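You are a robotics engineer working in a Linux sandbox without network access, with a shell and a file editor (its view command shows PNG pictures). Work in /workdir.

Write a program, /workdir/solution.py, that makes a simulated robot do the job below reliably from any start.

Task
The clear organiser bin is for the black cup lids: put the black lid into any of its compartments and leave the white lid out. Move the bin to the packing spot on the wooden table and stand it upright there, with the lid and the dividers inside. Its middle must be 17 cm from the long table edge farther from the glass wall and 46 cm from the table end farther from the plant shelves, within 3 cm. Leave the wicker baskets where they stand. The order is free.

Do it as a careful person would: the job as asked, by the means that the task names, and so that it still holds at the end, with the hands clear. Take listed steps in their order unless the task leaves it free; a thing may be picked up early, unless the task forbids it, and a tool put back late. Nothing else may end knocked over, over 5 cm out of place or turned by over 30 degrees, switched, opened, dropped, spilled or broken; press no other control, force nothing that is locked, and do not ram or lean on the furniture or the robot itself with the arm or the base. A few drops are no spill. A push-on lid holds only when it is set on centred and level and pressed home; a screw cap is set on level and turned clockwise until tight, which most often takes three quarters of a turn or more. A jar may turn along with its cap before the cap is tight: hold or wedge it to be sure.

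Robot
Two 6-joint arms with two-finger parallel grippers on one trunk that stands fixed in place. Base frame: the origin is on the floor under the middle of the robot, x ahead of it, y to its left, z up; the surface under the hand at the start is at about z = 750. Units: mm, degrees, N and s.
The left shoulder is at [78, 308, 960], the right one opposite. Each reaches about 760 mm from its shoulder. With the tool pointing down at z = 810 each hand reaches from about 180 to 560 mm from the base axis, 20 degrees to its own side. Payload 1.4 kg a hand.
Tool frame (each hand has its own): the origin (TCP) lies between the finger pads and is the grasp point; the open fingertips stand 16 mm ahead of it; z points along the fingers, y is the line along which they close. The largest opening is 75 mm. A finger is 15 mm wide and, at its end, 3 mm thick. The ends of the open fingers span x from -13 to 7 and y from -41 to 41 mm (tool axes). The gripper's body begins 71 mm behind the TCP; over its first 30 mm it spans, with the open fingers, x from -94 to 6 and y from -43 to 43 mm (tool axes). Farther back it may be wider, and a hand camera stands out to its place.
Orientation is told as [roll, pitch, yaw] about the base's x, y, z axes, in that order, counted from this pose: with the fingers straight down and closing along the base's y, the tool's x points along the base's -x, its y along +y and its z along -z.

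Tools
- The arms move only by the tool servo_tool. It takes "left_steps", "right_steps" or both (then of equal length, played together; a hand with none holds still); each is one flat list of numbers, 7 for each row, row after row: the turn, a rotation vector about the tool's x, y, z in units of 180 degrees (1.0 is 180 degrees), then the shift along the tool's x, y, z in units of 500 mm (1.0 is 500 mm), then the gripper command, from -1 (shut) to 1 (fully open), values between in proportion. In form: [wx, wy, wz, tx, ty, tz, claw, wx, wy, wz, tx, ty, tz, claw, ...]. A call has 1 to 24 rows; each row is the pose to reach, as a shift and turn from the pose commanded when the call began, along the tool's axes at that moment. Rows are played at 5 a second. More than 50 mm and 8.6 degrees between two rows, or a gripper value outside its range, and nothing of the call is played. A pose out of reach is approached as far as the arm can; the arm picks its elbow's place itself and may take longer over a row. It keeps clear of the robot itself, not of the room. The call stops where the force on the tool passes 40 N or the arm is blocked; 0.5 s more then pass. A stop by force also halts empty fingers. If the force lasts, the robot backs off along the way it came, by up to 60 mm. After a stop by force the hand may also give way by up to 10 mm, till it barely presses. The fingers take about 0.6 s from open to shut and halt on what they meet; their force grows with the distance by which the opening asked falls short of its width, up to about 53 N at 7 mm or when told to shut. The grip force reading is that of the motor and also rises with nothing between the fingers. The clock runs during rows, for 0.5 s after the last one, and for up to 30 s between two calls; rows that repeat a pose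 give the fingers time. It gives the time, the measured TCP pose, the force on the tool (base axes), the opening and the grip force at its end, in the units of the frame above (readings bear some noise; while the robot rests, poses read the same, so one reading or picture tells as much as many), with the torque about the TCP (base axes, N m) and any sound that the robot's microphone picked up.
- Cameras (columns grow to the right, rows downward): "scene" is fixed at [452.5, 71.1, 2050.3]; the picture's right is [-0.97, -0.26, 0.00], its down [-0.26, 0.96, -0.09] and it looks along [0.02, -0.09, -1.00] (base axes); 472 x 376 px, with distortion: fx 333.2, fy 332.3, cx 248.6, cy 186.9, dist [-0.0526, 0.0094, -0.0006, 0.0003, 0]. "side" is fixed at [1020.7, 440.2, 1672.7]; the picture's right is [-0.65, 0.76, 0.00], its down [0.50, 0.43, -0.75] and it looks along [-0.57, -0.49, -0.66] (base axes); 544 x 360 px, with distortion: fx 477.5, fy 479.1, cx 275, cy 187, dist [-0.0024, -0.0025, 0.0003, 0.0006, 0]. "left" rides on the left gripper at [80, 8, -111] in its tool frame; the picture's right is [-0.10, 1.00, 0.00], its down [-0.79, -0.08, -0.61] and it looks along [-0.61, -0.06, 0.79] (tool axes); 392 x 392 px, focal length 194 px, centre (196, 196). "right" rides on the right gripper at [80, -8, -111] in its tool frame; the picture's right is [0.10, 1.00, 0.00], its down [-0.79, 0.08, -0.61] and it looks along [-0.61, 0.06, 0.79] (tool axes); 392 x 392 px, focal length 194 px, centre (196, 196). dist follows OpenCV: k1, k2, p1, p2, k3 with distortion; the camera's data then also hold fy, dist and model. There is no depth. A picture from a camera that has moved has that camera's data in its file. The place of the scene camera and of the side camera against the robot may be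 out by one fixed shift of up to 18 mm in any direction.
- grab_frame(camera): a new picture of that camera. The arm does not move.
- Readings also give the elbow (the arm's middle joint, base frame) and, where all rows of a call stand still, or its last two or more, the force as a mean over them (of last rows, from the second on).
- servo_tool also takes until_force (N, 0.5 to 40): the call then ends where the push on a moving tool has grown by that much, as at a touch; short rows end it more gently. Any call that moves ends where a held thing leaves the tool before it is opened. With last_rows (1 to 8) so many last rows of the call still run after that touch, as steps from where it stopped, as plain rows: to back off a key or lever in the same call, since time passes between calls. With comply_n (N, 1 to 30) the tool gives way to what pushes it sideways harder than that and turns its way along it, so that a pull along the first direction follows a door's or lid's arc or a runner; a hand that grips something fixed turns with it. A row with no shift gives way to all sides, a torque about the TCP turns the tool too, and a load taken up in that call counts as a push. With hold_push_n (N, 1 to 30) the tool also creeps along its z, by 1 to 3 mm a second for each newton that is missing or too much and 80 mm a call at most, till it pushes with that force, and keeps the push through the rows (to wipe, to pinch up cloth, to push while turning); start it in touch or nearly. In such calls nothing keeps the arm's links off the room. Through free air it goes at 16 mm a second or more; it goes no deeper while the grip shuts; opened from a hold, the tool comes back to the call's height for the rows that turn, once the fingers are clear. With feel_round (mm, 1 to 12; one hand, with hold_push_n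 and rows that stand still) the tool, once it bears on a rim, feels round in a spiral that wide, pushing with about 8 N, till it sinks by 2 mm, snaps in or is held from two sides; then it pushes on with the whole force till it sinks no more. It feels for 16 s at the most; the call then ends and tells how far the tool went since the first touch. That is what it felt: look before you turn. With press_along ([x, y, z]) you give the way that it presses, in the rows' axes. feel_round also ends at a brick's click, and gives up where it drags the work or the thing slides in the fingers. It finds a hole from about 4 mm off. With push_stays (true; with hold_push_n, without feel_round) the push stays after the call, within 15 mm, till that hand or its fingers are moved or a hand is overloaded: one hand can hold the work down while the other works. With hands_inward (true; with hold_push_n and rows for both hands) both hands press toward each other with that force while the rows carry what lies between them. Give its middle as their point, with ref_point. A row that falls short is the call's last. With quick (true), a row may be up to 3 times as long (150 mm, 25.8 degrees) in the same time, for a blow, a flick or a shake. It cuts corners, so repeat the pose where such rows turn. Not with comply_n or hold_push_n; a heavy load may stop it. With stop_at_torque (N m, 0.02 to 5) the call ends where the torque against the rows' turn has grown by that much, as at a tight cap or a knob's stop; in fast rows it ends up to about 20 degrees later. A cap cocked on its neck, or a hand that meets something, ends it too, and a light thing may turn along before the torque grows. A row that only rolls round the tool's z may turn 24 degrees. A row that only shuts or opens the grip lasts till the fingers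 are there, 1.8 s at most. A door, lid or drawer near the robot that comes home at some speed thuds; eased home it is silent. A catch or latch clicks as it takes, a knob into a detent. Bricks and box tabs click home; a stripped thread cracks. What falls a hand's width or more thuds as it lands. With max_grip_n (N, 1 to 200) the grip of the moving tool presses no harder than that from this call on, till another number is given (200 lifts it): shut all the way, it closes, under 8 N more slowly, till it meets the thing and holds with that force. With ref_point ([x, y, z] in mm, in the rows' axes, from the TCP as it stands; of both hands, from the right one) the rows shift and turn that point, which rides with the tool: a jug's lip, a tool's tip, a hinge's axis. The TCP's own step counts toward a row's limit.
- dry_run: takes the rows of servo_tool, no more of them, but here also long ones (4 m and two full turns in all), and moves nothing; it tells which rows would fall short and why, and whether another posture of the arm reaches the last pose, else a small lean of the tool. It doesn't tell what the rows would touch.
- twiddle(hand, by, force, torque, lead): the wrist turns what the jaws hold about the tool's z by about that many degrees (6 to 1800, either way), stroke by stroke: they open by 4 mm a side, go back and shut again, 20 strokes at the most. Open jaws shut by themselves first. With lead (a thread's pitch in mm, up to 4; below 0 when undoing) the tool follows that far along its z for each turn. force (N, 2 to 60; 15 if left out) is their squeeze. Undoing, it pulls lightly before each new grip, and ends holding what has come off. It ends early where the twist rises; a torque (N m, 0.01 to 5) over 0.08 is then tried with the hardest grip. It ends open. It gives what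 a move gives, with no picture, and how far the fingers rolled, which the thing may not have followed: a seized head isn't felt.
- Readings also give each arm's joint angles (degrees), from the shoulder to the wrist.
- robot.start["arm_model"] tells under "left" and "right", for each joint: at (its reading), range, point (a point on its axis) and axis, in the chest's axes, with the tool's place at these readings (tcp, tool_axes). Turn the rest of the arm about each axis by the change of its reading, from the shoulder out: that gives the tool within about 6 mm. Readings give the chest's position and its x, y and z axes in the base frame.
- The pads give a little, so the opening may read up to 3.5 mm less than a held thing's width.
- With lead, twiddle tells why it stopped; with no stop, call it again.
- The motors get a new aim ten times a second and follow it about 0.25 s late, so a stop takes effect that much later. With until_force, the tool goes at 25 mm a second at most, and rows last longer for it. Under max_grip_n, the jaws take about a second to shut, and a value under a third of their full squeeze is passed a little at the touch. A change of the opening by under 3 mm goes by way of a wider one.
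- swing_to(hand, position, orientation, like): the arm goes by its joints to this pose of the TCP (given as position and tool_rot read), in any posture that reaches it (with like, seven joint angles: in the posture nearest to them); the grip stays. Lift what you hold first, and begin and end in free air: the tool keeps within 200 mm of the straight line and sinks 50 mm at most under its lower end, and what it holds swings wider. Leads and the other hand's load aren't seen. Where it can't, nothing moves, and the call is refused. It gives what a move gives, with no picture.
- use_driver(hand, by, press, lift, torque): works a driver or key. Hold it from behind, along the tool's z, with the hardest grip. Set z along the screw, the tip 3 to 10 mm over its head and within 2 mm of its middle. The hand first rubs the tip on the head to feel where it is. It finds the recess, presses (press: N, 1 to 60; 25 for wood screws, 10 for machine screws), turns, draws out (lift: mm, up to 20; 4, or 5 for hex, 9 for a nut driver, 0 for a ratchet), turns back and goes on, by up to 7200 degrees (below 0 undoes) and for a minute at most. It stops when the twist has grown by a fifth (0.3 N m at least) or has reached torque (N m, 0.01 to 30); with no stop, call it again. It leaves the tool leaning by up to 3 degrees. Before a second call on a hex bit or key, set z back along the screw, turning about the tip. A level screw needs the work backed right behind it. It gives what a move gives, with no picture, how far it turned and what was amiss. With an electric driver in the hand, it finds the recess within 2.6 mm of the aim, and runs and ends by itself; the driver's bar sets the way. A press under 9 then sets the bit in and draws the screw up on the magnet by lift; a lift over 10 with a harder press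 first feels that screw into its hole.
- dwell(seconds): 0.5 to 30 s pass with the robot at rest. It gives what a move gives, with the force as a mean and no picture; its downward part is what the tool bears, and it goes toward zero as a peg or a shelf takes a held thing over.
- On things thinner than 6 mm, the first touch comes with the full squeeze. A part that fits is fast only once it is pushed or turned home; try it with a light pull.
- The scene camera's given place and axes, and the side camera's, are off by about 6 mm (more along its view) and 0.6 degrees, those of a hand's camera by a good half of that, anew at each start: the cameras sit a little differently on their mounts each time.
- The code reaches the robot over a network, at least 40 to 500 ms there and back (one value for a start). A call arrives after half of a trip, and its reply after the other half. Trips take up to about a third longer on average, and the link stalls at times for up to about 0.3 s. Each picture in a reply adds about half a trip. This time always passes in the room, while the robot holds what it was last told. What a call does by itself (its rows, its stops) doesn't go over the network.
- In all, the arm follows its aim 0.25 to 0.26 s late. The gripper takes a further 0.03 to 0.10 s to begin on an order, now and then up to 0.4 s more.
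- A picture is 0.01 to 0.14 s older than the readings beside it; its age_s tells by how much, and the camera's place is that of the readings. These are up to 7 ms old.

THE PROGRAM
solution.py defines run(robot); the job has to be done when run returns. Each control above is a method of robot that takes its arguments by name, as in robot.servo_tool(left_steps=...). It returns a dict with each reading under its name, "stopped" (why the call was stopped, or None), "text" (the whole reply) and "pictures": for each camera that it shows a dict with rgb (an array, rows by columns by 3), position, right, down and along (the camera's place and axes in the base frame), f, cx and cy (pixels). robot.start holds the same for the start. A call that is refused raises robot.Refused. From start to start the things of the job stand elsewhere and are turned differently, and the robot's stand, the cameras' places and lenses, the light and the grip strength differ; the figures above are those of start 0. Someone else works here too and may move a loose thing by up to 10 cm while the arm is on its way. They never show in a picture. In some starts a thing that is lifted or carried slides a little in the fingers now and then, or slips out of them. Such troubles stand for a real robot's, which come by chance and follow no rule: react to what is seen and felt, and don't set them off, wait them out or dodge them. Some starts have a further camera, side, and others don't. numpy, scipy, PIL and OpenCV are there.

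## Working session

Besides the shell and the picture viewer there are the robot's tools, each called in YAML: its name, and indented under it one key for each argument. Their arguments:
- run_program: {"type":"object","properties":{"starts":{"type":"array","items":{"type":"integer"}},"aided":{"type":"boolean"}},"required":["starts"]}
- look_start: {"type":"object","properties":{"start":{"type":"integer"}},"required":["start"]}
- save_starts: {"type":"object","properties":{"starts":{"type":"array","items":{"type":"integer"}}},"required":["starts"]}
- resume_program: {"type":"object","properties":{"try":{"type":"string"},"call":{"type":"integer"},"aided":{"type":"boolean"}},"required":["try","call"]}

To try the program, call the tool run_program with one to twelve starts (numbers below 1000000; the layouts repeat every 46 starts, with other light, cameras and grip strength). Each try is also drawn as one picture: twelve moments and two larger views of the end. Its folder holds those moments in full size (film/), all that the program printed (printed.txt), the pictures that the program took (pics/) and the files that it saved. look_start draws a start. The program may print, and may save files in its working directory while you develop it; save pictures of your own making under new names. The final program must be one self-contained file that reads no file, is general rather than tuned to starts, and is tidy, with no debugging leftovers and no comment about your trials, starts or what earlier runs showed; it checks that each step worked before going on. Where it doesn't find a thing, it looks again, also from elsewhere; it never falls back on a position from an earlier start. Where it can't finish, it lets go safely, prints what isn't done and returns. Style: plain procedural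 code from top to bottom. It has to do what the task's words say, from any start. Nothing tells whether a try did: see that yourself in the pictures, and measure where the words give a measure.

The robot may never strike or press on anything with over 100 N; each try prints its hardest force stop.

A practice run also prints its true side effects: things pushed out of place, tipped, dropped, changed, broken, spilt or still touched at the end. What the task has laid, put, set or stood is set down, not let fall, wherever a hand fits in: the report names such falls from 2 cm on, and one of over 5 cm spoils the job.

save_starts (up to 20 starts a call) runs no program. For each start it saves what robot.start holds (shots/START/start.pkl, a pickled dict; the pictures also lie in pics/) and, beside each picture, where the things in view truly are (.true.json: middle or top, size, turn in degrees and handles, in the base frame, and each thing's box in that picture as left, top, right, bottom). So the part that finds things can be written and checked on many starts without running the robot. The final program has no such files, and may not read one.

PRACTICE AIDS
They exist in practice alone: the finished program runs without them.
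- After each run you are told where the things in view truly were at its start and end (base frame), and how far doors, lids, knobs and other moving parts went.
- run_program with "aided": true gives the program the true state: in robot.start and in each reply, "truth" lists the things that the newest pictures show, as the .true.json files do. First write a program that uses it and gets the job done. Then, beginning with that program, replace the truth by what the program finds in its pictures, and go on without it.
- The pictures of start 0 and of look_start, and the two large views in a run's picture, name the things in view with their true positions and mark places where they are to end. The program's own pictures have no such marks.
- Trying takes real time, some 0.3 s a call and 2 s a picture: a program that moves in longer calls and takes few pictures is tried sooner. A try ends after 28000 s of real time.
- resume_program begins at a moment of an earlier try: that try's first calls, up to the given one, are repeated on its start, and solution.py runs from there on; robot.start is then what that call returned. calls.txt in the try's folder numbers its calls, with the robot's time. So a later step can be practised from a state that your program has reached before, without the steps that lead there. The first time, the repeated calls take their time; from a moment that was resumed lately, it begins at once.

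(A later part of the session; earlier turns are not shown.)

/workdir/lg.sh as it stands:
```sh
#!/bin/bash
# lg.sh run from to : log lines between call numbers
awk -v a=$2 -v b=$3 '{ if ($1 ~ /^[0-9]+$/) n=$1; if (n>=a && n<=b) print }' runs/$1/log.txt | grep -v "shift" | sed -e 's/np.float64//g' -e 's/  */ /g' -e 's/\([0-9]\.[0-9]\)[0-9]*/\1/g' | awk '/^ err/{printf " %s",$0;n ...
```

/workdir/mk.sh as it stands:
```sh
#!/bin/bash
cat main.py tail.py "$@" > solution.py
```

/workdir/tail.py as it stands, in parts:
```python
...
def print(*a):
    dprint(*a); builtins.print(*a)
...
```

View /workdir/runs/044_start328/film.png

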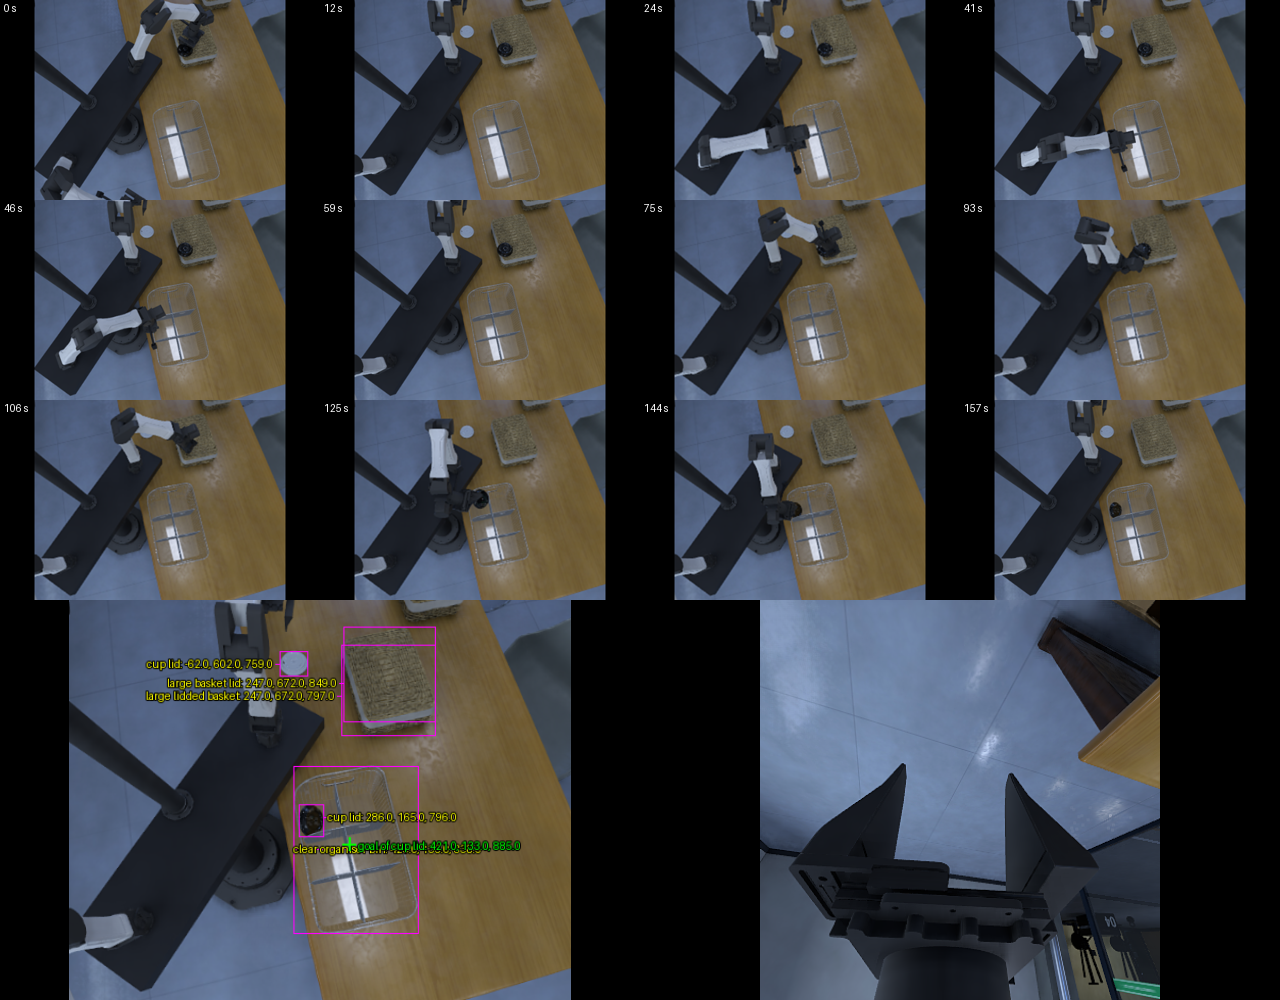

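```bash
cd /workdir && ls runs/044_start328 runs/044_start328/pics runs/044_start328/film; cat runs/044_start328/calls.txt | tail -32 | cut -c1-200
```

```text
runs/044_start328:
calls.txt
film
film.png
pics
printed.txt
solution.py

runs/044_start328/film:
00_0s.png
01_12s.png
02_24s.png
03_41s.png
04_46s.png
05_59s.png
06_75s.png
07_93s.png
08_106s.png
09_125s.png
10_144s.png
11_157s.png

runs/044_start328/pics:
000_left.json
000_left.png
000_right.json
000_right.png
000_scene.json
000_scene.png
000_side.json
000_side.png
005_scene.json
005_scene.png
011_scene.json
011_scene.png
012_scene.json
012_scene.png
016_right.json
016_right.png
019_right.json
019_right.png
023_scene.json
023_scene.png
026_scene.json
026_scene.png
029_scene.json
029_scene.png
039_scene.json
039_scene.png
043_left.json
043_left.png
046_left.json
046_left.png
049_left.json
049_left.png
051_left.json
051_left.png
053_left.json
053_left.png
055_left.json
055_left.png
061_left.json
061_left.png
065_left.json
065_left.png
067_left.json
067_left.png
070_left.json
070_left.png
091_left.json
091_left.png
095_left.json
095_left.png
111_scene.json
111_scene.png
61 98.1 s servo_tool
62 99.9 s servo_tool
63 100.1 s dry_run
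64 102.9 s servo_tool
65 104.4 s servo_tool
66 105.8 s servo_tool
67 107.7 s servo_tool
68 110.3 s servo_tool
69 111.7 s servo_tool
70 111.9 s dry_run
71 112.1 s dry_run
72 113.5 s servo_tool
73 113.8 s dry_run
74 116.3 s servo_tool
75 118.7 s servo_tool
76 118.9 s grab_frame
77 125.2 s dry_run
78 126.6 s servo_tool
79 126.7 s grab_frame
80 134.8 s servo_tool
81 136.6 s servo_tool
82 138.2 s servo_tool
83 139.9 s servo_tool
84 143.5 s servo_tool
85 145.2 s servo_tool
86 146.6 s servo_tool
87 146.7 s dry_run
88 148.2 s servo_tool
89 154.2 s servo_tool
90 156.4 s servo_tool
91 157.3 s swing_to
92 157.4 s grab_frame
```

```bash
cd /workdir && python - <<'E'
from PIL import Image
r='runs/044_start328/'
a=Image.open(r+'pics/111_scene.png'); print(a.size)
f=Image.open(r+'film/10_144s.png'); print(f.size)
W=Image.new('RGB',(1500,1000))
def crop(im):
    w,h=im.size
    return im.crop((int(w*.38),int(h*.35),int(w*.75),int(h*.85))).resize((500,500),Image.LANCZOS)
W.paste(crop(a),(0,0)); W.paste(crop(f),(500,0))
W.paste(Image.open(r+'pics/091_left.png').resize((500,500)),(0,500))
W.paste(Image.open(r+'pics/095_left.png').resize((500,500)),(500,500))
W.paste(Image.open(r+'pics/070_left.png').resize((500,500)),(1000,500))
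W=W.point(lambda v:min(255,int(255*(v/255)**0.7)))
W.save('v/a.png')
E
```

```text
(472, 376)
(640, 400)
```

View /workdir/v/a.png

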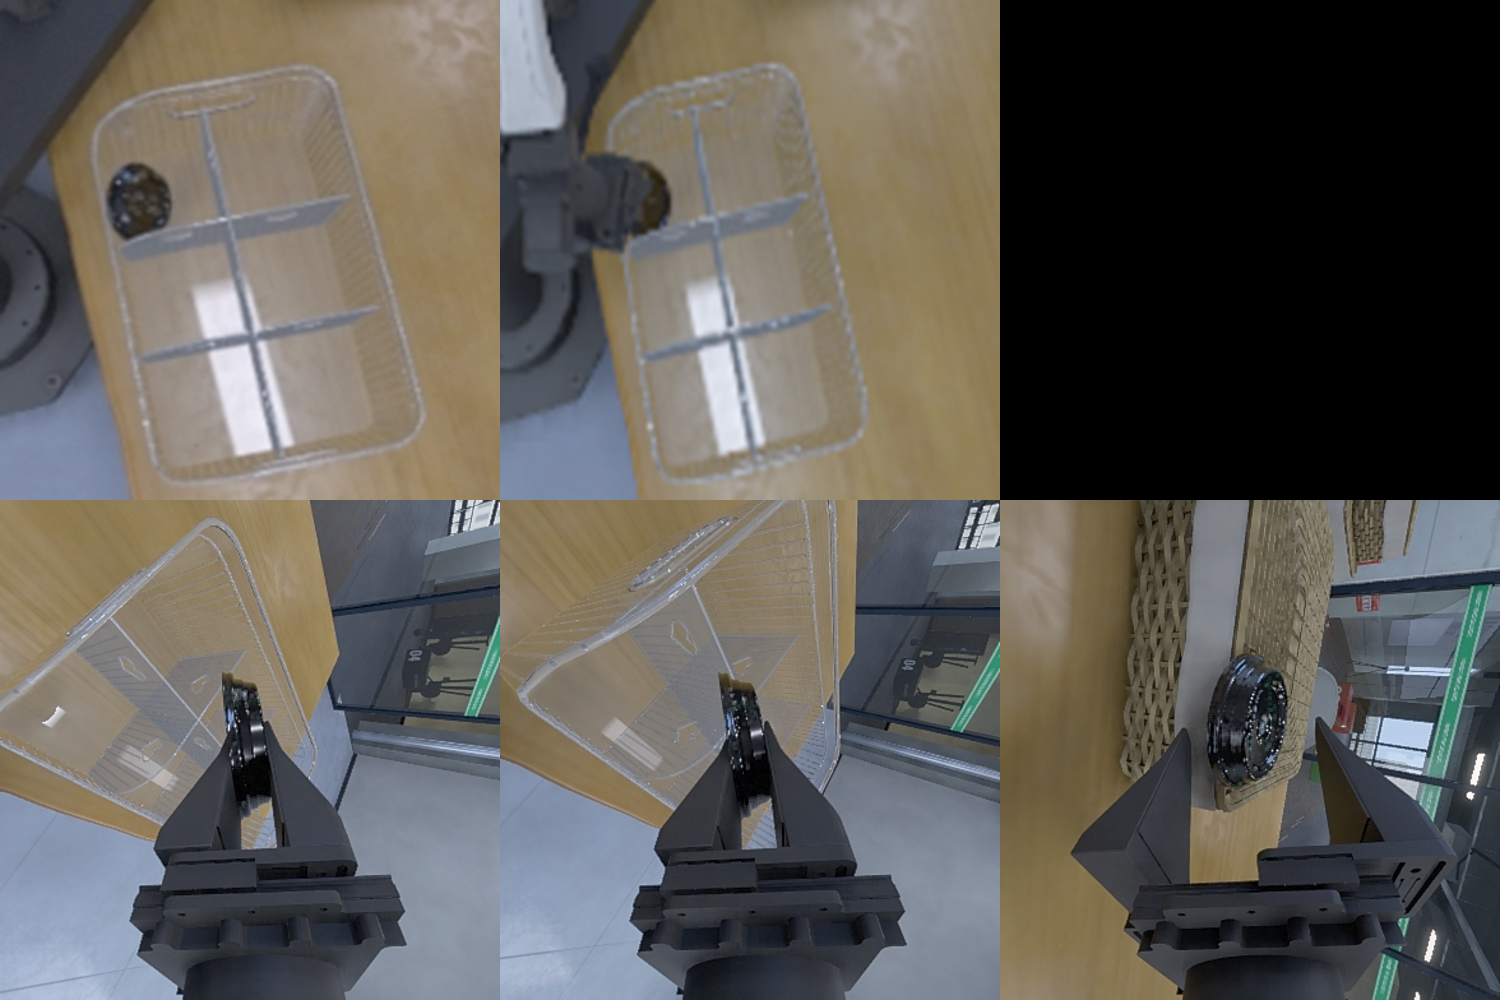

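```bash
cd /workdir && ./mk.sh
```

```text
(no output)
```

resume_program:
  try: "044_start328"
  call: 0
  aided: true

```text
refused: call: 1 to 92 in that try
```

run_program:
  starts: [328]
  aided: true

```text
start 328: the program ran to its end; ended at 161 s after 92 calls; force stops 0; side effects: none; picture: runs/045_start328/film.png
truly, at the start (base frame, mm): cup lid middle [246.0, 557.0, 863.0], turned -45.0 degrees; clear organiser bin middle [510.0, 74.0, 838.0], turned -45.0 degrees; wooden table top [438.0, 509.0, 750.0], turned -45.0 degrees; large basket lid middle [247.0, 672.0, 849.0], turned -45.0 degrees; large lidded basket middle [247.0, 672.0, 797.0], turned -45.0 degrees; short divider middle [551.0, 30.0, 818.0], turned 45.0 degrees; long divider middle [506.0, 71.0, 818.0], turned -45.0 degrees; short divider middle [466.0, 115.0, 818.0], turned 45.0 degrees
truly, at the end (base frame, mm): cup lid middle [297.0, 178.0, 763.0], turned -97.0 degrees; clear organiser bin middle [424.0, 135.0, 838.0], turned -47.0 degrees; wooden table top [438.0, 509.0, 750.0], turned -45.0 degrees; cup lid middle [-62.0, 602.0, 759.0], turned -45.0 degrees; large basket lid middle [248.0, 672.0, 849.0], turned -45.0 degrees; large lidded basket middle [247.0, 672.0, 797.0], turned -45.0 degrees
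Done: the bin stands on its spot with the black lid in it.
```

```bash
cd /workdir && ./lg.sh 045_start328 68 95; for r in runs/04[0-3]_*; do python - "$r" <<'E'
import re,sys,numpy as np
t=open(sys.argv[1]+'/log.txt').read()
b=re.findall(r'TRUE clear organiser bin \[(.*?)\] yaw (\S+)',t)[-1]; l=re.findall(r'TRUE black \[(.*?)\] yaw (\S+) tilt (\S+)',t)[-1]
B=np.array(eval(b[0]));L=np.array(eval(l[0]));y=np.radians(float(b[1])+90)
d=L-B; print(sys.argv[1][5:], round(np.degrees(y)), round(d[0]*np.cos(y)+d[1]*np.sin(y)), round(-d[0]*np.sin(y)+d[1]*np.cos(y)), L[2], l[2], re.findall(r'choose_compartment (.*)',t)[-1])
E
done
```

```text
 68 114s deepen_grip left 10 p [217.9, 560.8, 907.5] F [-0.9, -0.5, 4.9] open 15.5 25.5 q [-32 -4 168 -46 131 -63] 
 69 115s move left 4 p [216.7, 560.4, 937.2] F [0.6, 0.5, -3.5] open 15.5 26.1 q [-32 -16 165 -31 131 -63]   err [-1.2 -0.4 -0.3] [-0.3 0.2 0.2]
 70 choose_compartment (128, -20)
 72 117s move left 4 p [216.0, 559.5, 1019.4] F [1.0, -0.1, -3.3] open 15.5 26.3 q [-32 -32 151 -2 131 -63]   err [-0.7 -0.9 -0.6] [ 0.1 -0.1 0. ]
 74 120s swing left 9 p [330.5, 373.9, 1062.4] F [-1.0, 1.9, -1.2] open 15.1 26.0 q [ 14 -22 122 44 137 -38]   err [-1.9 0.5 -2.6] [-0.2 0.3 -0.2]
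 75 122s swing left 9 p [284.2, 184.5, 1023.2] F [0.3, 5.9, -3.4] open 15.1 26.4 q [ 60 -10 120 60 143 -13]   err [-1. 1.5 -2.8] [-0.1 0.6 0. ]
 TRUE black [312.0, 190.0, 1009.0] yaw -96.0 tilt 44 [960.0, 1058.0]
 76 fit_bin [421.5 96.8 759. -8.1 -1.1 44.1]
 77 choose_compartment (128, -20)
 78 131s move left 4 p [268.5, 168.2, 960.3] F [0.5, -3.0, 2.3] open 15.1 25.6 q [ 64 -8 130 48 142 -2]   err [1. 0.1 0.7] [ 0.1 -0.1 -0.1]
 TRUE black [298.0, 174.0, 947.0] yaw -94.0 tilt 44 [895.0, 999.0]
 79 fit_bin [414.2 101.2 757.2 -8.5 -0.4 44.2]
 80 139s move left 5 p [263.3, 160.0, 866.1] F [-0.1, 1.3, 1.7] open 15.1 26.2 q [ 66 6 141 26 141 1]   err [0.1 0.4 0.9] [ 0.3 -0.2 0.2]
 81 141s move left 3 p [276.3, 163.4, 842.9] F [-0.6, -2.0, 0.3] open 15.1 25.7 q [ 57 5 143 18 128 -10]   err [ 0. 1.1 -1. ] [ 0.1 0. -0.2]
 82 142s move left 5 p [276.1, 160.3, 824.5] F [0.0, -0.9, 2.6] open 15.1 26.0 q [ 58 9 144 13 128 -10]   err [-0.3 1. 0.4] [-0.2 -0. 0.1]
 83 144s set_fingers left 4 p [275.5, 160.4, 823.9] F [0.3, 0.4, 1.8] open 30.0 0.1 q [ 58 9 144 13 128 -10] 
 84 148s lay_lid_down left 14 p [252.5, 148.6, 831.1] F [1.8, 0.6, -2.9] open 29.9 0.1 q [ 58 4 141 22 117 -8] 
 85 149s move left 5 p [238.5, 147.0, 846.5] F [1.4, 0.2, -2.5] open 29.8 0.0 q [ 60 1 140 29 116 -6]   err [ 0.5 1.7 -0.3] [ 0.5 -0.2 0.2]
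 86 151s move left 4 p [230.5, 145.7, 909.0] F [0.4, 0.3, -2.6] open 29.8 0.0 q [ 62 -7 131 47 116 -4]   err [-0.6 1.5 -1. ] [0.4 0.1 0.1]
 88 152s move left 4 p [229.8, 147.9, 999.1] F [1.3, 2.8, -3.9] open 29.8 0.1 q [ 62 -11 113 68 116 -4]   err [-0.7 2.2 -0.9] [ 0.3 0.3 -0.1]
 89 158s swing left 24 p [122.5, 571.9, 1013.1] F [1.5, 1.1, 1.2] open 63.9 0.0 q [-72 -1 98 70 97 -1] 
 90 160s swing left 8 p [-86.2, 559.9, 1019.7] F [2.5, -4.5, -3.8] open 75.2 0.1 q [-119 2 93 70 90 0]   err [ 0.9 -1.3 -0.3] [-0.2 -0. -0.1]
 91 swing_to left [ 0.1 -1.7 -0.5]
 TRUE black [297.0, 178.0, 763.0] yaw -97.0 tilt 0 [754.0, 773.0]
 TRUE clear organiser bin [424.0, 135.0, 838.0] yaw -47.0 tilt 0 [750.0, 926.0]
 92 fit_bin [432. 133.7 749.5 -0.1 -0. 42.2]
 92 find_lid [301.6 179.5 750. 0. 0. 44.6]
Done: the bin stands on its spot with the black lid in it.

040_start200 -1 -66 124 763.0 0 (128, -20)
040_start201 -3 -69 117 763.0 0 (128, -20)
040_start202 -2 -67 131 763.0 0 (128, -20)
040_start203 -2 -68 132 763.0 0 (128, -20)
040_start204 1 -69 129 763.0 0 (128, -10)
040_start205 -1 -65 131 763.0 0 (128, -20)
040_start206 -1 -68 126 763.0 0 (128, -20)
040_start207 -1 -67 118 763.0 0 (128, -20)
040_start208 1 -66 132 763.0 0 (128, -10)
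040_start209 -1 -66 120 763.0 0 (128, -20)
040_start210 1 -68 131 763.0 0 (128, -20)
040_start211 -1 -66 132 763.0 0 (128, -20)
041_start212 0 -67 130 763.0 0 (128, -20)
041_start213 17 -67 -5 763.0 0 (5, -20)
041_start214 -3 -68 124 763.0 0 (128, -20)
041_start215 -3 -66 122 763.0 0 (128, -20)
041_start216 45 -66 116 763.0 0 (128, -20)
041_start217 -3 -65 121 763.0 0 (128, -20)
041_start218 -3 -68 126 763.0 0 (128, -20)
041_start219 -2 -65 128 763.0 0 (128, -10)
041_start220 -2 -68 132 763.0 0 (128, -20)
041_start221 -2 -66 119 763.0 0 (128, -20)
041_start223 1 -67 129 763.0 0 (128, -20)
041_start236 43 -65 126 763.0 0 (128, -20)
042_start202 -2 -65 128 763.0 0 (128, -20)
042_start213 7 -67 -1 763.0 0 (5, -20)
042_start214 -2 -63 124 763.0 0 (128, -20)
042_start236 43 -65 112 763.0 0 (128, -20)
043_start230 -2 -68 131 763.0 0 (128, -20)
043_start232 1 -67 117 763.0 0 (128, -20)
043_start233 2 -66 129 763.0 0 (128, -20)
043_start234 0 -66 131 763.0 0 (128, -20)
043_start235 2 -67 131 763.0 0 (128, -20)
043_start237 1 -66 117 763.0 0 (128, -10)
043_start238 -2 -69 133 763.0 0 (128, -20)
043_start239 36 -68 -2 763.0 0 (5, -20)
043_start240 1 -69 129 763.0 0 (128, -20)
043_start241 1 -66 130 763.0 0 (128, -20)
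043_start242 1 -69 131 763.0 0 (128, -20)
043_start243 1 -68 131 763.0 0 (128, -20)
```

run_program:
  starts: [400,401,402,403,404,405,407,408,410,411,412,413]
  aided: true

```text
start 400: the program ran to its end; ended at 357 s after 150 calls; force stops 0; side effects: black lid was dropped, not set down; cup lid was let fall 23 cm into its place; picture: runs/046_start400/film.png
truly, at the start (base frame, mm): cup lid middle [247.0, 488.0, 863.0], turned -45.0 degrees; clear organiser bin middle [541.0, 122.0, 838.0], turned -45.0 degrees; wooden table top [438.0, 438.0, 750.0], turned -45.0 degrees; large basket lid middle [247.0, 601.0, 849.0], turned -45.0 degrees; large lidded basket middle [247.0, 601.0, 797.0], turned -45.0 degrees; cup lid middle [56.0, 467.0, 759.0], turned -45.0 degrees; medium basket lid middle [163.0, 1039.0, 844.0], turned -45.0 degrees; small lidded basket middle [157.0, 1045.0, 888.0], turned -39.0 degrees; short divider middle [582.0, 78.0, 818.0], turned 45.0 degrees; medium lidded basket middle [163.0, 1039.0, 795.0], turned -45.0 degrees; long divider middle [537.0, 119.0, 818.0], turned -45.0 degrees
truly, at the end (base frame, mm): cup lid middle [315.0, 343.0, 759.0], turned 98.0 degrees; clear organiser bin middle [422.0, 65.0, 838.0], turned -45.0 degrees; wooden table top [438.0, 438.0, 750.0], turned -45.0 degrees; cup lid middle [56.0, 467.0, 759.0], turned -45.0 degrees; large basket lid middle [248.0, 601.0, 849.0], turned -45.0 degrees; large lidded basket middle [248.0, 601.0, 797.0], turned -45.0 degrees
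Setback: the left hand stopped: stopped in row 9 (left hand): the held thing left the tool; the commanded pose is now the measured one
Setback: the lid lies on the table, where no finger gets under it
Setback: the lid lies on the table, where no finger gets under it
Setback: the lid lies on the table, where no finger gets under it
Setback: the lid lies on the table, where no finger gets under it
Setback: the lid lies on the table, where no finger gets under it
Setback: the lid lies on the table, where no finger gets under it
Setback: the lid lies on the table, where no finger gets under it
Setback: the lid lies on the table, where no finger gets under it
Setback: the lid lies on the table, where no finger gets under it
Not done: the black lid is not in the bin

start 401: the program ran to its end; ended at 163 s after 92 calls; force stops 0; side effects: none; picture: runs/046_start401/film.png
truly, at the start (base frame, mm): cup lid middle [570.0, 220.0, 863.0], turned -90.0 degrees; clear organiser bin middle [576.0, -477.0, 838.0], turned -90.0 degrees; wooden table top [670.0, 50.0, 750.0], turned -90.0 degrees; cup lid middle [420.0, 287.0, 759.0], turned -90.0 degrees; short divider middle [574.0, -417.0, 818.0], turned 0.0 degrees; long divider middle [571.0, -477.0, 818.0], turned -90.0 degrees; large basket lid middle [650.0, 300.0, 849.0], turned -90.0 degrees; large lidded basket middle [650.0, 300.0, 797.0], turned -90.0 degrees; short divider middle [574.0, -537.0, 818.0], turned 0.0 degrees
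truly, at the end (base frame, mm): cup lid middle [339.0, -74.0, 763.0], turned -101.0 degrees; clear organiser bin middle [400.0, -199.0, 838.0], turned -93.0 degrees; wooden table top [670.0, 50.0, 750.0], turned -90.0 degrees; paper cup middle [350.0, 880.0, 805.0], turned -80.0 degrees
truly, parts that move: carton right flap turns from -90 (shut) to 150 (open) degrees: 5 at the start, 5 to 5 on the way, 5 at the end
Done: the bin stands on its spot with the black lid in it.

start 402: the program ran to its end; ended at 154 s after 92 calls; force stops 0; side effects: none; picture: runs/046_start402/film.png
truly, at the start (base frame, mm): cup lid middle [620.0, 220.0, 863.0], turned -90.0 degrees; clear organiser bin middle [560.0, -515.0, 838.0], turned -90.0 degrees; wooden table top [720.0, 50.0, 750.0], turned -90.0 degrees; cup lid middle [470.0, 287.0, 759.0], turned -90.0 degrees; short divider middle [558.0, -455.0, 818.0], turned 0.0 degrees; long divider middle [555.0, -515.0, 818.0], turned -90.0 degrees; large basket lid middle [700.0, 300.0, 849.0], turned -90.0 degrees; large lidded basket middle [700.0, 300.0, 797.0], turned -90.0 degrees; short divider middle [558.0, -575.0, 818.0], turned 0.0 degrees
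truly, at the end (base frame, mm): cup lid middle [393.0, -71.0, 763.0], turned -113.0 degrees; clear organiser bin middle [448.0, -198.0, 838.0], turned -93.0 degrees; wooden table top [720.0, 50.0, 750.0], turned -90.0 degrees; paper cup middle [400.0, 880.0, 805.0], turned -80.0 degrees
Done: the bin stands on its spot with the black lid in it.

start 403: the program ran to its end; ended at 167 s after 102 calls; force stops 0; side effects: none; picture: runs/046_start403/film.png
truly, at the start (base frame, mm): cup lid middle [520.0, 220.0, 863.0], turned -90.0 degrees; clear organiser bin middle [518.0, -244.0, 838.0], turned -90.0 degrees; wooden table top [620.0, 50.0, 750.0], turned -90.0 degrees; cup lid middle [370.0, 310.0, 759.0], turned -90.0 degrees; short divider middle [516.0, -304.0, 818.0], turned 0.0 degrees; long divider middle [513.0, -244.0, 818.0], turned -90.0 degrees; short divider middle [516.0, -184.0, 818.0], turned 0.0 degrees; large basket lid middle [600.0, 300.0, 849.0], turned -90.0 degrees; large lidded basket middle [600.0, 300.0, 797.0], turned -90.0 degrees
truly, at the end (base frame, mm): cup lid middle [289.0, -72.0, 763.0], turned -101.0 degrees; clear organiser bin middle [353.0, -201.0, 838.0], turned -91.0 degrees; wooden table top [620.0, 50.0, 750.0], turned -90.0 degrees; paper cup middle [300.0, 880.0, 805.0], turned -80.0 degrees; short divider middle [351.0, -261.0, 818.0], turned -1.0 degrees; cup lid middle [370.0, 310.0, 759.0], turned -90.0 degrees
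Done: the bin stands on its spot with the black lid in it.

start 404: the program ran to its end; ended at 166 s after 92 calls; force stops 0; side effects: none; picture: runs/046_start404/film.png
truly, at the start (base frame, mm): cup lid middle [570.0, 270.0, 863.0], turned -90.0 degrees; clear organiser bin middle [453.0, -235.0, 838.0], turned -90.0 degrees; wooden table top [670.0, 100.0, 750.0], turned -90.0 degrees; short divider middle [451.0, -298.0, 818.0], turned 2.0 degrees; long divider middle [448.0, -237.0, 818.0], turned -90.0 degrees; short divider middle [451.0, -176.0, 818.0], turned 0.0 degrees; cup lid middle [420.0, 462.0, 759.0], turned -90.0 degrees; large basket lid middle [650.0, 350.0, 849.0], turned -90.0 degrees; large lidded basket middle [650.0, 350.0, 797.0], turned -90.0 degrees
truly, at the end (base frame, mm): cup lid middle [344.0, -24.0, 763.0], turned -110.0 degrees; clear organiser bin middle [404.0, -158.0, 838.0], turned -93.0 degrees; wooden table top [670.0, 100.0, 750.0], turned -90.0 degrees; cup lid middle [420.0, 462.0, 759.0], turned -90.0 degrees
Done: the bin stands on its spot with the black lid in it.

start 405: the program ran to its end; ended at 187 s after 92 calls; force stops 0; side effects: none; picture: runs/046_start405/film.png
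truly, at the start (base frame, mm): cup lid middle [520.0, 270.0, 863.0], turned -90.0 degrees; clear organiser bin middle [498.0, -320.0, 838.0], turned -90.0 degrees; wooden table top [620.0, 100.0, 750.0], turned -90.0 degrees; long divider middle [493.0, -320.0, 818.0], turned -90.0 degrees; short divider middle [496.0, -260.0, 818.0], turned 0.0 degrees; short divider middle [496.0, -380.0, 818.0], turned 0.0 degrees; cup lid middle [370.0, 335.0, 759.0], turned -90.0 degrees; large basket lid middle [600.0, 350.0, 849.0], turned -90.0 degrees; large lidded basket middle [600.0, 350.0, 797.0], turned -90.0 degrees
truly, at the end (base frame, mm): cup lid middle [283.0, -36.0, 763.0], turned -102.0 degrees; clear organiser bin middle [348.0, -150.0, 838.0], turned -91.0 degrees; wooden table top [620.0, 100.0, 750.0], turned -90.0 degrees; cup lid middle [370.0, 335.0, 759.0], turned -90.0 degrees; paper cup middle [300.0, 930.0, 805.0], turned -80.0 degrees
Done: the bin stands on its spot with the black lid in it.

start 407: the program ran to its end; ended at 186 s after 97 calls; force stops 0; side effects: none; picture: runs/046_start407/film.png
truly, at the start (base frame, mm): cup lid middle [570.0, 220.0, 863.0], turned -90.0 degrees; clear organiser bin middle [565.0, -149.0, 838.0], turned -90.0 degrees; wooden table top [670.0, 50.0, 750.0], turned -90.0 degrees; short divider middle [563.0, -209.0, 818.0], turned 0.0 degrees; long divider middle [560.0, -149.0, 818.0], turned -90.0 degrees; large basket lid middle [650.0, 300.0, 849.0], turned -90.0 degrees; large lidded basket middle [650.0, 300.0, 797.0], turned -90.0 degrees; short divider middle [563.0, -89.0, 818.0], turned 0.0 degrees; cup lid middle [420.0, 573.0, 759.0], turned -90.0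 degrees
truly, at the end (base frame, mm): cup lid middle [327.0, -67.0, 763.0], turned -109.0 degrees; clear organiser bin middle [398.0, -197.0, 838.0], turned -89.0 degrees; wooden table top [670.0, 50.0, 750.0], turned -90.0 degrees; cup lid middle [420.0, 573.0, 759.0], turned -90.0 degrees; paper cup middle [350.0, 880.0, 805.0], turned -80.0 degrees
Done: the bin stands on its spot with the black lid in it.

start 408: the program ran to its end; ended at 204 s after 116 calls; force stops 0; side effects: none; picture: runs/046_start408/film.png
truly, at the start (base frame, mm): cup lid middle [620.0, 220.0, 863.0], turned -90.0 degrees; clear organiser bin middle [609.0, -241.0, 838.0], turned -90.0 degrees; wooden table top [720.0, 50.0, 750.0], turned -90.0 degrees; cup lid middle [470.0, 409.0, 759.0], turned -90.0 degrees; short divider middle [607.0, -301.0, 818.0], turned 0.0 degrees; long divider middle [604.0, -241.0, 818.0], turned -90.0 degrees; short divider middle [607.0, -181.0, 818.0], turned 0.0 degrees; large basket lid middle [700.0, 300.0, 849.0], turned -90.0 degrees; large lidded basket middle [700.0, 300.0, 797.0], turned -90.0 degrees
truly, at the end (base frame, mm): cup lid middle [381.0, -66.0, 763.0], turned -109.0 degrees; clear organiser bin middle [447.0, -198.0, 838.0], turned -90.0 degrees; wooden table top [720.0, 50.0, 750.0], turned -90.0 degrees; paper cup middle [400.0, 880.0, 805.0], turned -80.0 degrees
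Setback: the lid is not where it was
Done: the bin stands on its spot with the black lid in it.

start 410: the program ran to its end; ended at 181 s after 89 calls; force stops 0; side effects: none; picture: runs/046_start410/film.png
truly, at the start (base frame, mm): cup lid middle [620.0, 170.0, 863.0], turned -90.0 degrees; clear organiser bin middle [630.0, -348.0, 838.0], turned -90.0 degrees; wooden table top [720.0, 0.0, 750.0], turned -90.0 degrees; cup lid middle [470.0, 454.0, 759.0], turned -90.0 degrees; long divider middle [625.0, -348.0, 818.0], turned -90.0 degrees; short divider middle [628.0, -288.0, 818.0], turned 0.0 degrees; short divider middle [628.0, -408.0, 818.0], turned 0.0 degrees; large basket lid middle [700.0, 250.0, 849.0], turned -90.0 degrees; large lidded basket middle [700.0, 250.0, 797.0], turned -90.0 degrees
truly, at the end (base frame, mm): cup lid middle [388.0, -118.0, 763.0], turned -110.0 degrees; clear organiser bin middle [453.0, -250.0, 838.0], turned -91.0 degrees; wooden table top [720.0, 0.0, 750.0], turned -90.0 degrees; paper cup middle [400.0, 830.0, 805.0], turned -80.0 degrees; cup lid middle [470.0, 454.0, 759.0], turned -90.0 degrees
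Done: the bin stands on its spot with the black lid in it.

start 411: the program ran to its end; ended at 164 s after 97 calls; force stops 0; side effects: none; picture: runs/046_start411/film.png
truly, at the start (base frame, mm): cup lid middle [520.0, 220.0, 863.0], turned -90.0 degrees; clear organiser bin middle [506.0, -283.0, 838.0], turned -90.0 degrees; wooden table top [620.0, 50.0, 750.0], turned -90.0 degrees; cup lid middle [370.0, 301.0, 759.0], turned -90.0 degrees; long divider middle [501.0, -283.0, 818.0], turned -90.0 degrees; short divider middle [504.0, -343.0, 818.0], turned 0.0 degrees; short divider middle [504.0, -223.0, 818.0], turned 0.0 degrees; large basket lid middle [600.0, 300.0, 849.0], turned -90.0 degrees; large lidded basket middle [600.0, 300.0, 797.0], turned -90.0 degrees
truly, at the end (base frame, mm): cup lid middle [286.0, -68.0, 763.0], turned -101.0 degrees; clear organiser bin middle [352.0, -201.0, 838.0], turned -90.0 degrees; wooden table top [620.0, 50.0, 750.0], turned -90.0 degrees; short divider middle [351.0, -261.0, 818.0], turned 0.0 degrees
Done: the bin stands on its spot with the black lid in it.

start 412: the program ran to its end; ended at 159 s after 95 calls; force stops 0; side effects: none; picture: runs/046_start412/film.png
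truly, at the start (base frame, mm): cup lid middle [247.0, 488.0, 863.0], turned -45.0 degrees; clear organiser bin middle [571.0, -103.0, 838.0], turned -45.0 degrees; wooden table top [438.0, 438.0, 750.0], turned -45.0 degrees; large basket lid middle [247.0, 601.0, 849.0], turned -45.0 degrees; large lidded basket middle [247.0, 601.0, 797.0], turned -45.0 degrees; cup lid middle [105.0, 419.0, 759.0], turned -45.0 degrees; long divider middle [567.0, -106.0, 818.0], turned -45.0 degrees; short divider middle [612.0, -146.0, 818.0], turned 45.0 degrees; short divider middle [527.0, -62.0, 818.0], turned 45.0 degrees
truly, at the end (base frame, mm): cup lid middle [290.0, 118.0, 763.0], turned -99.0 degrees; clear organiser bin middle [424.0, 69.0, 838.0], turned -48.0 degrees; wooden table top [438.0, 438.0, 750.0], turned -45.0 degrees; cup lid middle [105.0, 419.0, 759.0], turned -45.0 degrees; large basket lid middle [248.0, 601.0, 849.0], turned -45.0 degrees; large lidded basket middle [248.0, 601.0, 797.0], turned -45.0 degrees
Done: the bin stands on its spot with the black lid in it.

start 413: the program ran to its end; ended at 199 s after 94 calls; force stops 0; side effects: none; picture: runs/046_start413/film.png
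truly, at the start (base frame, mm): cup lid middle [620.0, 220.0, 863.0], turned -90.0 degrees; clear organiser bin middle [658.0, -86.0, 838.0], turned -90.0 degrees; wooden table top [720.0, 50.0, 750.0], turned -90.0 degrees; large basket lid middle [700.0, 300.0, 849.0], turned -90.0 degrees; short divider middle [656.0, -146.0, 818.0], turned 0.0 degrees; large lidded basket middle [700.0, 300.0, 797.0], turned -90.0 degrees; cup lid middle [470.0, 592.0, 759.0], turned -90.0 degrees; long divider middle [653.0, -86.0, 818.0], turned -90.0 degrees; short divider middle [656.0, -26.0, 818.0], turned 0.0 degrees
truly, at the end (base frame, mm): cup lid middle [386.0, -65.0, 763.0], turned -104.0 degrees; clear organiser bin middle [453.0, -195.0, 838.0], turned -90.0 degrees; wooden table top [720.0, 50.0, 750.0], turned -90.0 degrees; cup lid middle [470.0, 592.0, 759.0], turned -90.0 degrees; paper cup middle [400.0, 880.0, 805.0], turned -80.0 degrees
Done: the bin stands on its spot with the black lid in it.
```

run_program:
  starts: [414,415,416,417,418,419,420,421,422,423,424,425]
  aided: true

```text
start 414: the program ran to its end; ended at 170 s after 92 calls; force stops 0; side effects: none; picture: runs/047_start414/film.png
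truly, at the start (base frame, mm): cup lid middle [520.0, 270.0, 863.0], turned -90.0 degrees; clear organiser bin middle [548.0, -341.0, 838.0], turned -90.0 degrees; wooden table top [620.0, 100.0, 750.0], turned -90.0 degrees; long divider middle [543.0, -341.0, 818.0], turned -90.0 degrees; short divider middle [546.0, -281.0, 818.0], turned 0.0 degrees; cup lid middle [370.0, 331.0, 759.0], turned -90.0 degrees; short divider middle [546.0, -401.0, 818.0], turned 0.0 degrees; large basket lid middle [600.0, 350.0, 849.0], turned -90.0 degrees; large lidded basket middle [600.0, 350.0, 797.0], turned -90.0 degrees
truly, at the end (base frame, mm): cup lid middle [287.0, -20.0, 763.0], turned -104.0 degrees; clear organiser bin middle [350.0, -153.0, 838.0], turned -92.0 degrees; wooden table top [620.0, 100.0, 750.0], turned -90.0 degrees; cup lid middle [370.0, 331.0, 759.0], turned -90.0 degrees
Done: the bin stands on its spot with the black lid in it.

start 415: the program ran to its end; ended at 298 s after 76 calls; force stops 0; side effects: none; picture: runs/047_start415/film.png
truly, at the start (base frame, mm): cup lid middle [283.0, 523.0, 863.0], turned -45.0 degrees; clear organiser bin middle [598.0, 76.0, 838.0], turned -45.0 degrees; wooden table top [474.0, 474.0, 750.0], turned -45.0 degrees; large basket lid middle [283.0, 636.0, 849.0], turned -45.0 degrees; large lidded basket middle [283.0, 636.0, 797.0], turned -45.0 degrees; cup lid middle [110.0, 484.0, 759.0], turned -45.0 degrees; short divider middle [639.0, 32.0, 818.0], turned 45.0 degrees; long divider middle [595.0, 73.0, 818.0], turned -45.0 degrees
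truly, at the end (base frame, mm): cup lid middle [283.0, 523.0, 863.0], turned -45.0 degrees; clear organiser bin middle [598.0, 76.0, 838.0], turned -45.0 degrees; wooden table top [474.0, 474.0, 750.0], turned -45.0 degrees; cup lid middle [110.0, 484.0, 759.0], turned -45.0 degrees; large basket lid middle [283.0, 636.0, 849.0], turned -45.0 degrees; large lidded basket middle [283.0, 636.0, 797.0], turned -45.0 degrees
Setback: a pose is out of reach of the right hand
Setback: a pose is out of reach of the right hand
Setback: a pose is out of reach of the right hand
Setback: a pose is out of reach of the right hand
Setback: a pose is out of reach of the right hand
Setback: a pose is out of reach of the right hand
Setback: a pose is out of reach of the right hand
Setback: a pose is out of reach of the right hand
Setback: a pose is out of reach of the right hand
Setback: a pose is out of reach of the right hand
Setback: a pose is out of reach of the right hand
Not done: the bin is not on its spot

start 416: the program ran to its end; ended at 178 s after 92 calls; force stops 0; side effects: none; picture: runs/047_start416/film.png
truly, at the start (base frame, mm): cup lid middle [570.0, 220.0, 863.0], turned -90.0 degrees; clear organiser bin middle [620.0, -140.0, 838.0], turned -90.0 degrees; wooden table top [670.0, 50.0, 750.0], turned -90.0 degrees; cup lid middle [469.0, 470.0, 759.0], turned -90.0 degrees; large basket lid middle [650.0, 300.0, 849.0], turned -90.0 degrees; short divider middle [618.0, -200.0, 818.0], turned 0.0 degrees; large lidded basket middle [650.0, 300.0, 797.0], turned -90.0 degrees; long divider middle [615.0, -140.0, 818.0], turned -90.0 degrees; short divider middle [618.0, -80.0, 818.0], turned 0.0 degrees
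truly, at the end (base frame, mm): cup lid middle [327.0, -89.0, 763.0], turned -106.0 degrees; clear organiser bin middle [396.0, -199.0, 838.0], turned -89.0 degrees; wooden table top [670.0, 50.0, 750.0], turned -90.0 degrees; cup lid middle [469.0, 470.0, 759.0], turned -90.0 degrees; paper cup middle [350.0, 880.0, 805.0], turned -80.0 degrees
Done: the bin stands on its spot with the black lid in it.

start 417: the program ran to its end; ended at 174 s after 97 calls; force stops 0; side effects: none; picture: runs/047_start417/film.png
truly, at the start (base frame, mm): cup lid middle [620.0, 170.0, 863.0], turned -90.0 degrees; clear organiser bin middle [524.0, -177.0, 838.0], turned -90.0 degrees; wooden table top [720.0, 0.0, 750.0], turned -90.0 degrees; short divider middle [522.0, -237.0, 818.0], turned 0.0 degrees; long divider middle [519.0, -177.0, 818.0], turned -90.0 degrees; short divider middle [522.0, -117.0, 818.0], turned 0.0 degrees; cup lid middle [470.0, 557.0, 759.0], turned -90.0 degrees; large basket lid middle [700.0, 250.0, 849.0], turned -90.0 degrees; large lidded basket middle [700.0, 250.0, 797.0], turned -90.0 degrees
truly, at the end (base frame, mm): cup lid middle [373.0, -124.0, 763.0], turned -108.0 degrees; clear organiser bin middle [444.0, -249.0, 838.0], turned -88.0 degrees; wooden table top [720.0, 0.0, 750.0], turned -90.0 degrees
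Done: the bin stands on its spot with the black lid in it.

start 418: the program ran to its end; ended at 162 s after 92 calls; force stops 0; side effects: none; picture: runs/047_start418/film.png
truly, at the start (base frame, mm): cup lid middle [570.0, 270.0, 863.0], turned -90.0 degrees; clear organiser bin middle [629.0, -243.0, 838.0], turned -90.0 degrees; wooden table top [670.0, 100.0, 750.0], turned -90.0 degrees; cup lid middle [420.0, 343.0, 759.0], turned -90.0 degrees; short divider middle [627.0, -303.0, 818.0], turned 0.0 degrees; long divider middle [624.0, -243.0, 818.0], turned -90.0 degrees; large basket lid middle [650.0, 350.0, 849.0], turned -90.0 degrees; short divider middle [627.0, -183.0, 818.0], turned 0.0 degrees; large lidded basket middle [650.0, 350.0, 797.0], turned -90.0 degrees
truly, at the end (base frame, mm): cup lid middle [331.0, -20.0, 763.0], turned -109.0 degrees; clear organiser bin middle [397.0, -152.0, 838.0], turned -91.0 degrees; wooden table top [670.0, 100.0, 750.0], turned -90.0 degrees
Done: the bin stands on its spot with the black lid in it.

start 419: the program ran to its end; ended at 178 s after 92 calls; force stops 0; side effects: none; picture: runs/047_start419/film.png
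truly, at the start (base frame, mm): cup lid middle [620.0, 170.0, 863.0], turned -90.0 degrees; clear organiser bin middle [492.0, -169.0, 838.0], turned -90.0 degrees; wooden table top [720.0, 0.0, 750.0], turned -90.0 degrees; short divider middle [490.0, -229.0, 818.0], turned 0.0 degrees; cup lid middle [470.0, 383.0, 759.0], turned -90.0 degrees; long divider middle [487.0, -169.0, 818.0], turned -90.0 degrees; short divider middle [490.0, -109.0, 818.0], turned 0.0 degrees; large basket lid middle [700.0, 250.0, 849.0], turned -90.0 degrees; large lidded basket middle [700.0, 250.0, 797.0], turned -90.0 degrees
truly, at the end (base frame, mm): cup lid middle [375.0, -121.0, 763.0], turned -108.0 degrees; clear organiser bin middle [447.0, -251.0, 838.0], turned -88.0 degrees; wooden table top [720.0, 0.0, 750.0], turned -90.0 degrees
Done: the bin stands on its spot with the black lid in it.

start 420: the program ran to its end; ended at 207 s after 105 calls; force stops 0; side effects: none; picture: runs/047_start420/film.png
truly, at the start (base frame, mm): cup lid middle [247.0, 558.0, 863.0], turned -45.0 degrees; clear organiser bin middle [510.0, 74.0, 838.0], turned -45.0 degrees; wooden table top [438.0, 509.0, 750.0], turned -45.0 degrees; large basket lid middle [247.0, 672.0, 849.0], turned -45.0 degrees; large lidded basket middle [247.0, 672.0, 797.0], turned -45.0 degrees; cup lid middle [-62.0, 602.0, 759.0], turned -45.0 degrees; short divider middle [551.0, 30.0, 818.0], turned 45.0 degrees; long divider middle [506.0, 71.0, 818.0], turned -45.0 degrees; short divider middle [466.0, 115.0, 818.0], turned 45.0 degrees
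truly, at the end (base frame, mm): cup lid middle [293.0, 178.0, 763.0], turned -77.0 degrees; clear organiser bin middle [419.0, 138.0, 838.0], turned -47.0 degrees; wooden table top [438.0, 509.0, 750.0], turned -45.0 degrees; cup lid middle [-62.0, 602.0, 759.0], turned -45.0 degrees; large basket lid middle [247.0, 672.0, 849.0], turned -45.0 degrees; large lidded basket middle [247.0, 672.0, 797.0], turned -45.0 degrees
Setback: the lid is not where it was
Done: the bin stands on its spot with the black lid in it.

start 421: the program ran to its end; ended at 183 s after 99 calls; force stops 0; side effects: none; picture: runs/047_start421/film.png
truly, at the start (base frame, mm): cup lid middle [520.0, 220.0, 863.0], turned -90.0 degrees; clear organiser bin middle [550.0, -150.0, 838.0], turned -90.0 degrees; wooden table top [620.0, 50.0, 750.0], turned -90.0 degrees; short divider middle [548.0, -210.0, 818.0], turned 0.0 degrees; large basket lid middle [600.0, 300.0, 849.0], turned -90.0 degrees; cup lid middle [330.0, 470.0, 759.0], turned -90.0 degrees; long divider middle [545.0, -150.0, 818.0], turned -90.0 degrees; large lidded basket middle [600.0, 300.0, 797.0], turned -90.0 degrees; short divider middle [548.0, -90.0, 818.0], turned 0.0 degrees
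truly, at the end (base frame, mm): cup lid middle [285.0, -82.0, 763.0], turned -110.0 degrees; clear organiser bin middle [354.0, -200.0, 838.0], turned -89.0 degrees; wooden table top [620.0, 50.0, 750.0], turned -90.0 degrees; cup lid middle [330.0, 470.0, 759.0], turned -90.0 degrees
Done: the bin stands on its spot with the black lid in it.

start 422: the program ran to its end; ended at 165 s after 92 calls; force stops 0; side effects: none; picture: runs/047_start422/film.png
truly, at the start (base frame, mm): cup lid middle [620.0, 220.0, 863.0], turned -90.0 degrees; clear organiser bin middle [642.0, -361.0, 838.0], turned -90.0 degrees; wooden table top [720.0, 50.0, 750.0], turned -90.0 degrees; cup lid middle [470.0, 328.0, 759.0], turned -90.0 degrees; short divider middle [640.0, -301.0, 818.0], turned 0.0 degrees; long divider middle [637.0, -361.0, 818.0], turned -90.0 degrees; short divider middle [640.0, -421.0, 818.0], turned 0.0 degrees; large basket lid middle [700.0, 300.0, 849.0], turned -90.0 degrees; large lidded basket middle [700.0, 300.0, 797.0], turned -90.0 degrees
truly, at the end (base frame, mm): cup lid middle [386.0, -66.0, 763.0], turned -111.0 degrees; clear organiser bin middle [448.0, -199.0, 838.0], turned -91.0 degrees; wooden table top [720.0, 50.0, 750.0], turned -90.0 degrees; paper cup middle [400.0, 880.0, 805.0], turned -80.0 degrees
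Done: the bin stands on its spot with the black lid in it.

start 423: the program ran to its end; ended at 214 s after 123 calls; force stops 0; side effects: none; picture: runs/047_start423/film.png
truly, at the start (base frame, mm): cup lid middle [212.0, 594.0, 863.0], turned -45.0 degrees; clear organiser bin middle [587.0, 8.0, 838.0], turned -45.0 degrees; wooden table top [403.0, 544.0, 750.0], turned -45.0 degrees; short divider middle [544.0, 49.0, 818.0], turned 45.0 degrees; long divider middle [584.0, 4.0, 818.0], turned -45.0 degrees; short divider middle [629.0, -36.0, 818.0], turned 45.0 degrees; large basket lid middle [212.0, 707.0, 849.0], turned -45.0 degrees
truly, at the end (base frame, mm): cup lid middle [261.0, 241.0, 763.0], turned -82.0 degrees; clear organiser bin middle [387.0, 176.0, 838.0], turned -56.0 degrees; wooden table top [403.0, 544.0, 750.0], turned -45.0 degrees; cup lid middle [28.0, 566.0, 759.0], turned -45.0 degrees; large basket lid middle [212.0, 707.0, 849.0], turned -45.0 degrees; large lidded basket middle [212.0, 707.0, 797.0], turned -45.0 degrees
Setback: the lid is not where it was
Done: the bin stands on its spot with the black lid in it.

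start 424: the program ran to its end; ended at 257 s after 119 calls; force stops 0; side effects: none; picture: runs/047_start424/film.png
truly, at the start (base frame, mm): cup lid middle [620.0, 220.0, 863.0], turned -90.0 degrees; clear organiser bin middle [603.0, -89.0, 838.0], turned -90.0 degrees; wooden table top [720.0, 50.0, 750.0], turned -90.0 degrees; short divider middle [601.0, -149.0, 818.0], turned 0.0 degrees; long divider middle [598.0, -89.0, 818.0], turned -90.0 degrees; large basket lid middle [700.0, 300.0, 849.0], turned -90.0 degrees; large lidded basket middle [700.0, 300.0, 797.0], turned -90.0 degrees; short divider middle [601.0, -29.0, 818.0], turned 0.0 degrees; cup lid middle [470.0, 617.0, 759.0], turned -90.0 degrees
truly, at the end (base frame, mm): cup lid middle [376.0, -72.0, 763.0], turned -106.0 degrees; clear organiser bin middle [448.0, -198.0, 838.0], turned -88.0 degrees; wooden table top [720.0, 50.0, 750.0], turned -90.0 degrees; cup lid middle [470.0, 617.0, 759.0], turned -90.0 degrees; paper cup middle [400.0, 880.0, 805.0], turned -80.0 degrees
Setback: the lid is not where it was
Done: the bin stands on its spot with the black lid in it.

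start 425: the program ran to its end; ended at 181 s after 89 calls; force stops 0; side effects: none; picture: runs/047_start425/film.png
truly, at the start (base frame, mm): cup lid middle [570.0, 170.0, 863.0], turned -90.0 degrees; clear organiser bin middle [648.0, -368.0, 838.0], turned -90.0 degrees; wooden table top [670.0, 0.0, 750.0], turned -90.0 degrees; cup lid middle [420.0, 270.0, 759.0], turned -90.0 degrees; large basket lid middle [650.0, 250.0, 849.0], turned -90.0 degrees; short divider middle [646.0, -308.0, 818.0], turned 0.0 degrees; long divider middle [643.0, -368.0, 818.0], turned -90.0 degrees; large lidded basket middle [650.0, 250.0, 797.0], turned -90.0 degrees; short divider middle [646.0, -428.0, 818.0], turned 0.0 degrees
truly, at the end (base frame, mm): cup lid middle [339.0, -122.0, 763.0], turned -109.0 degrees; clear organiser bin middle [406.0, -250.0, 838.0], turned -90.0 degrees; wooden table top [670.0, 0.0, 750.0], turned -90.0 degrees
Done: the bin stands on its spot with the black lid in it.
```

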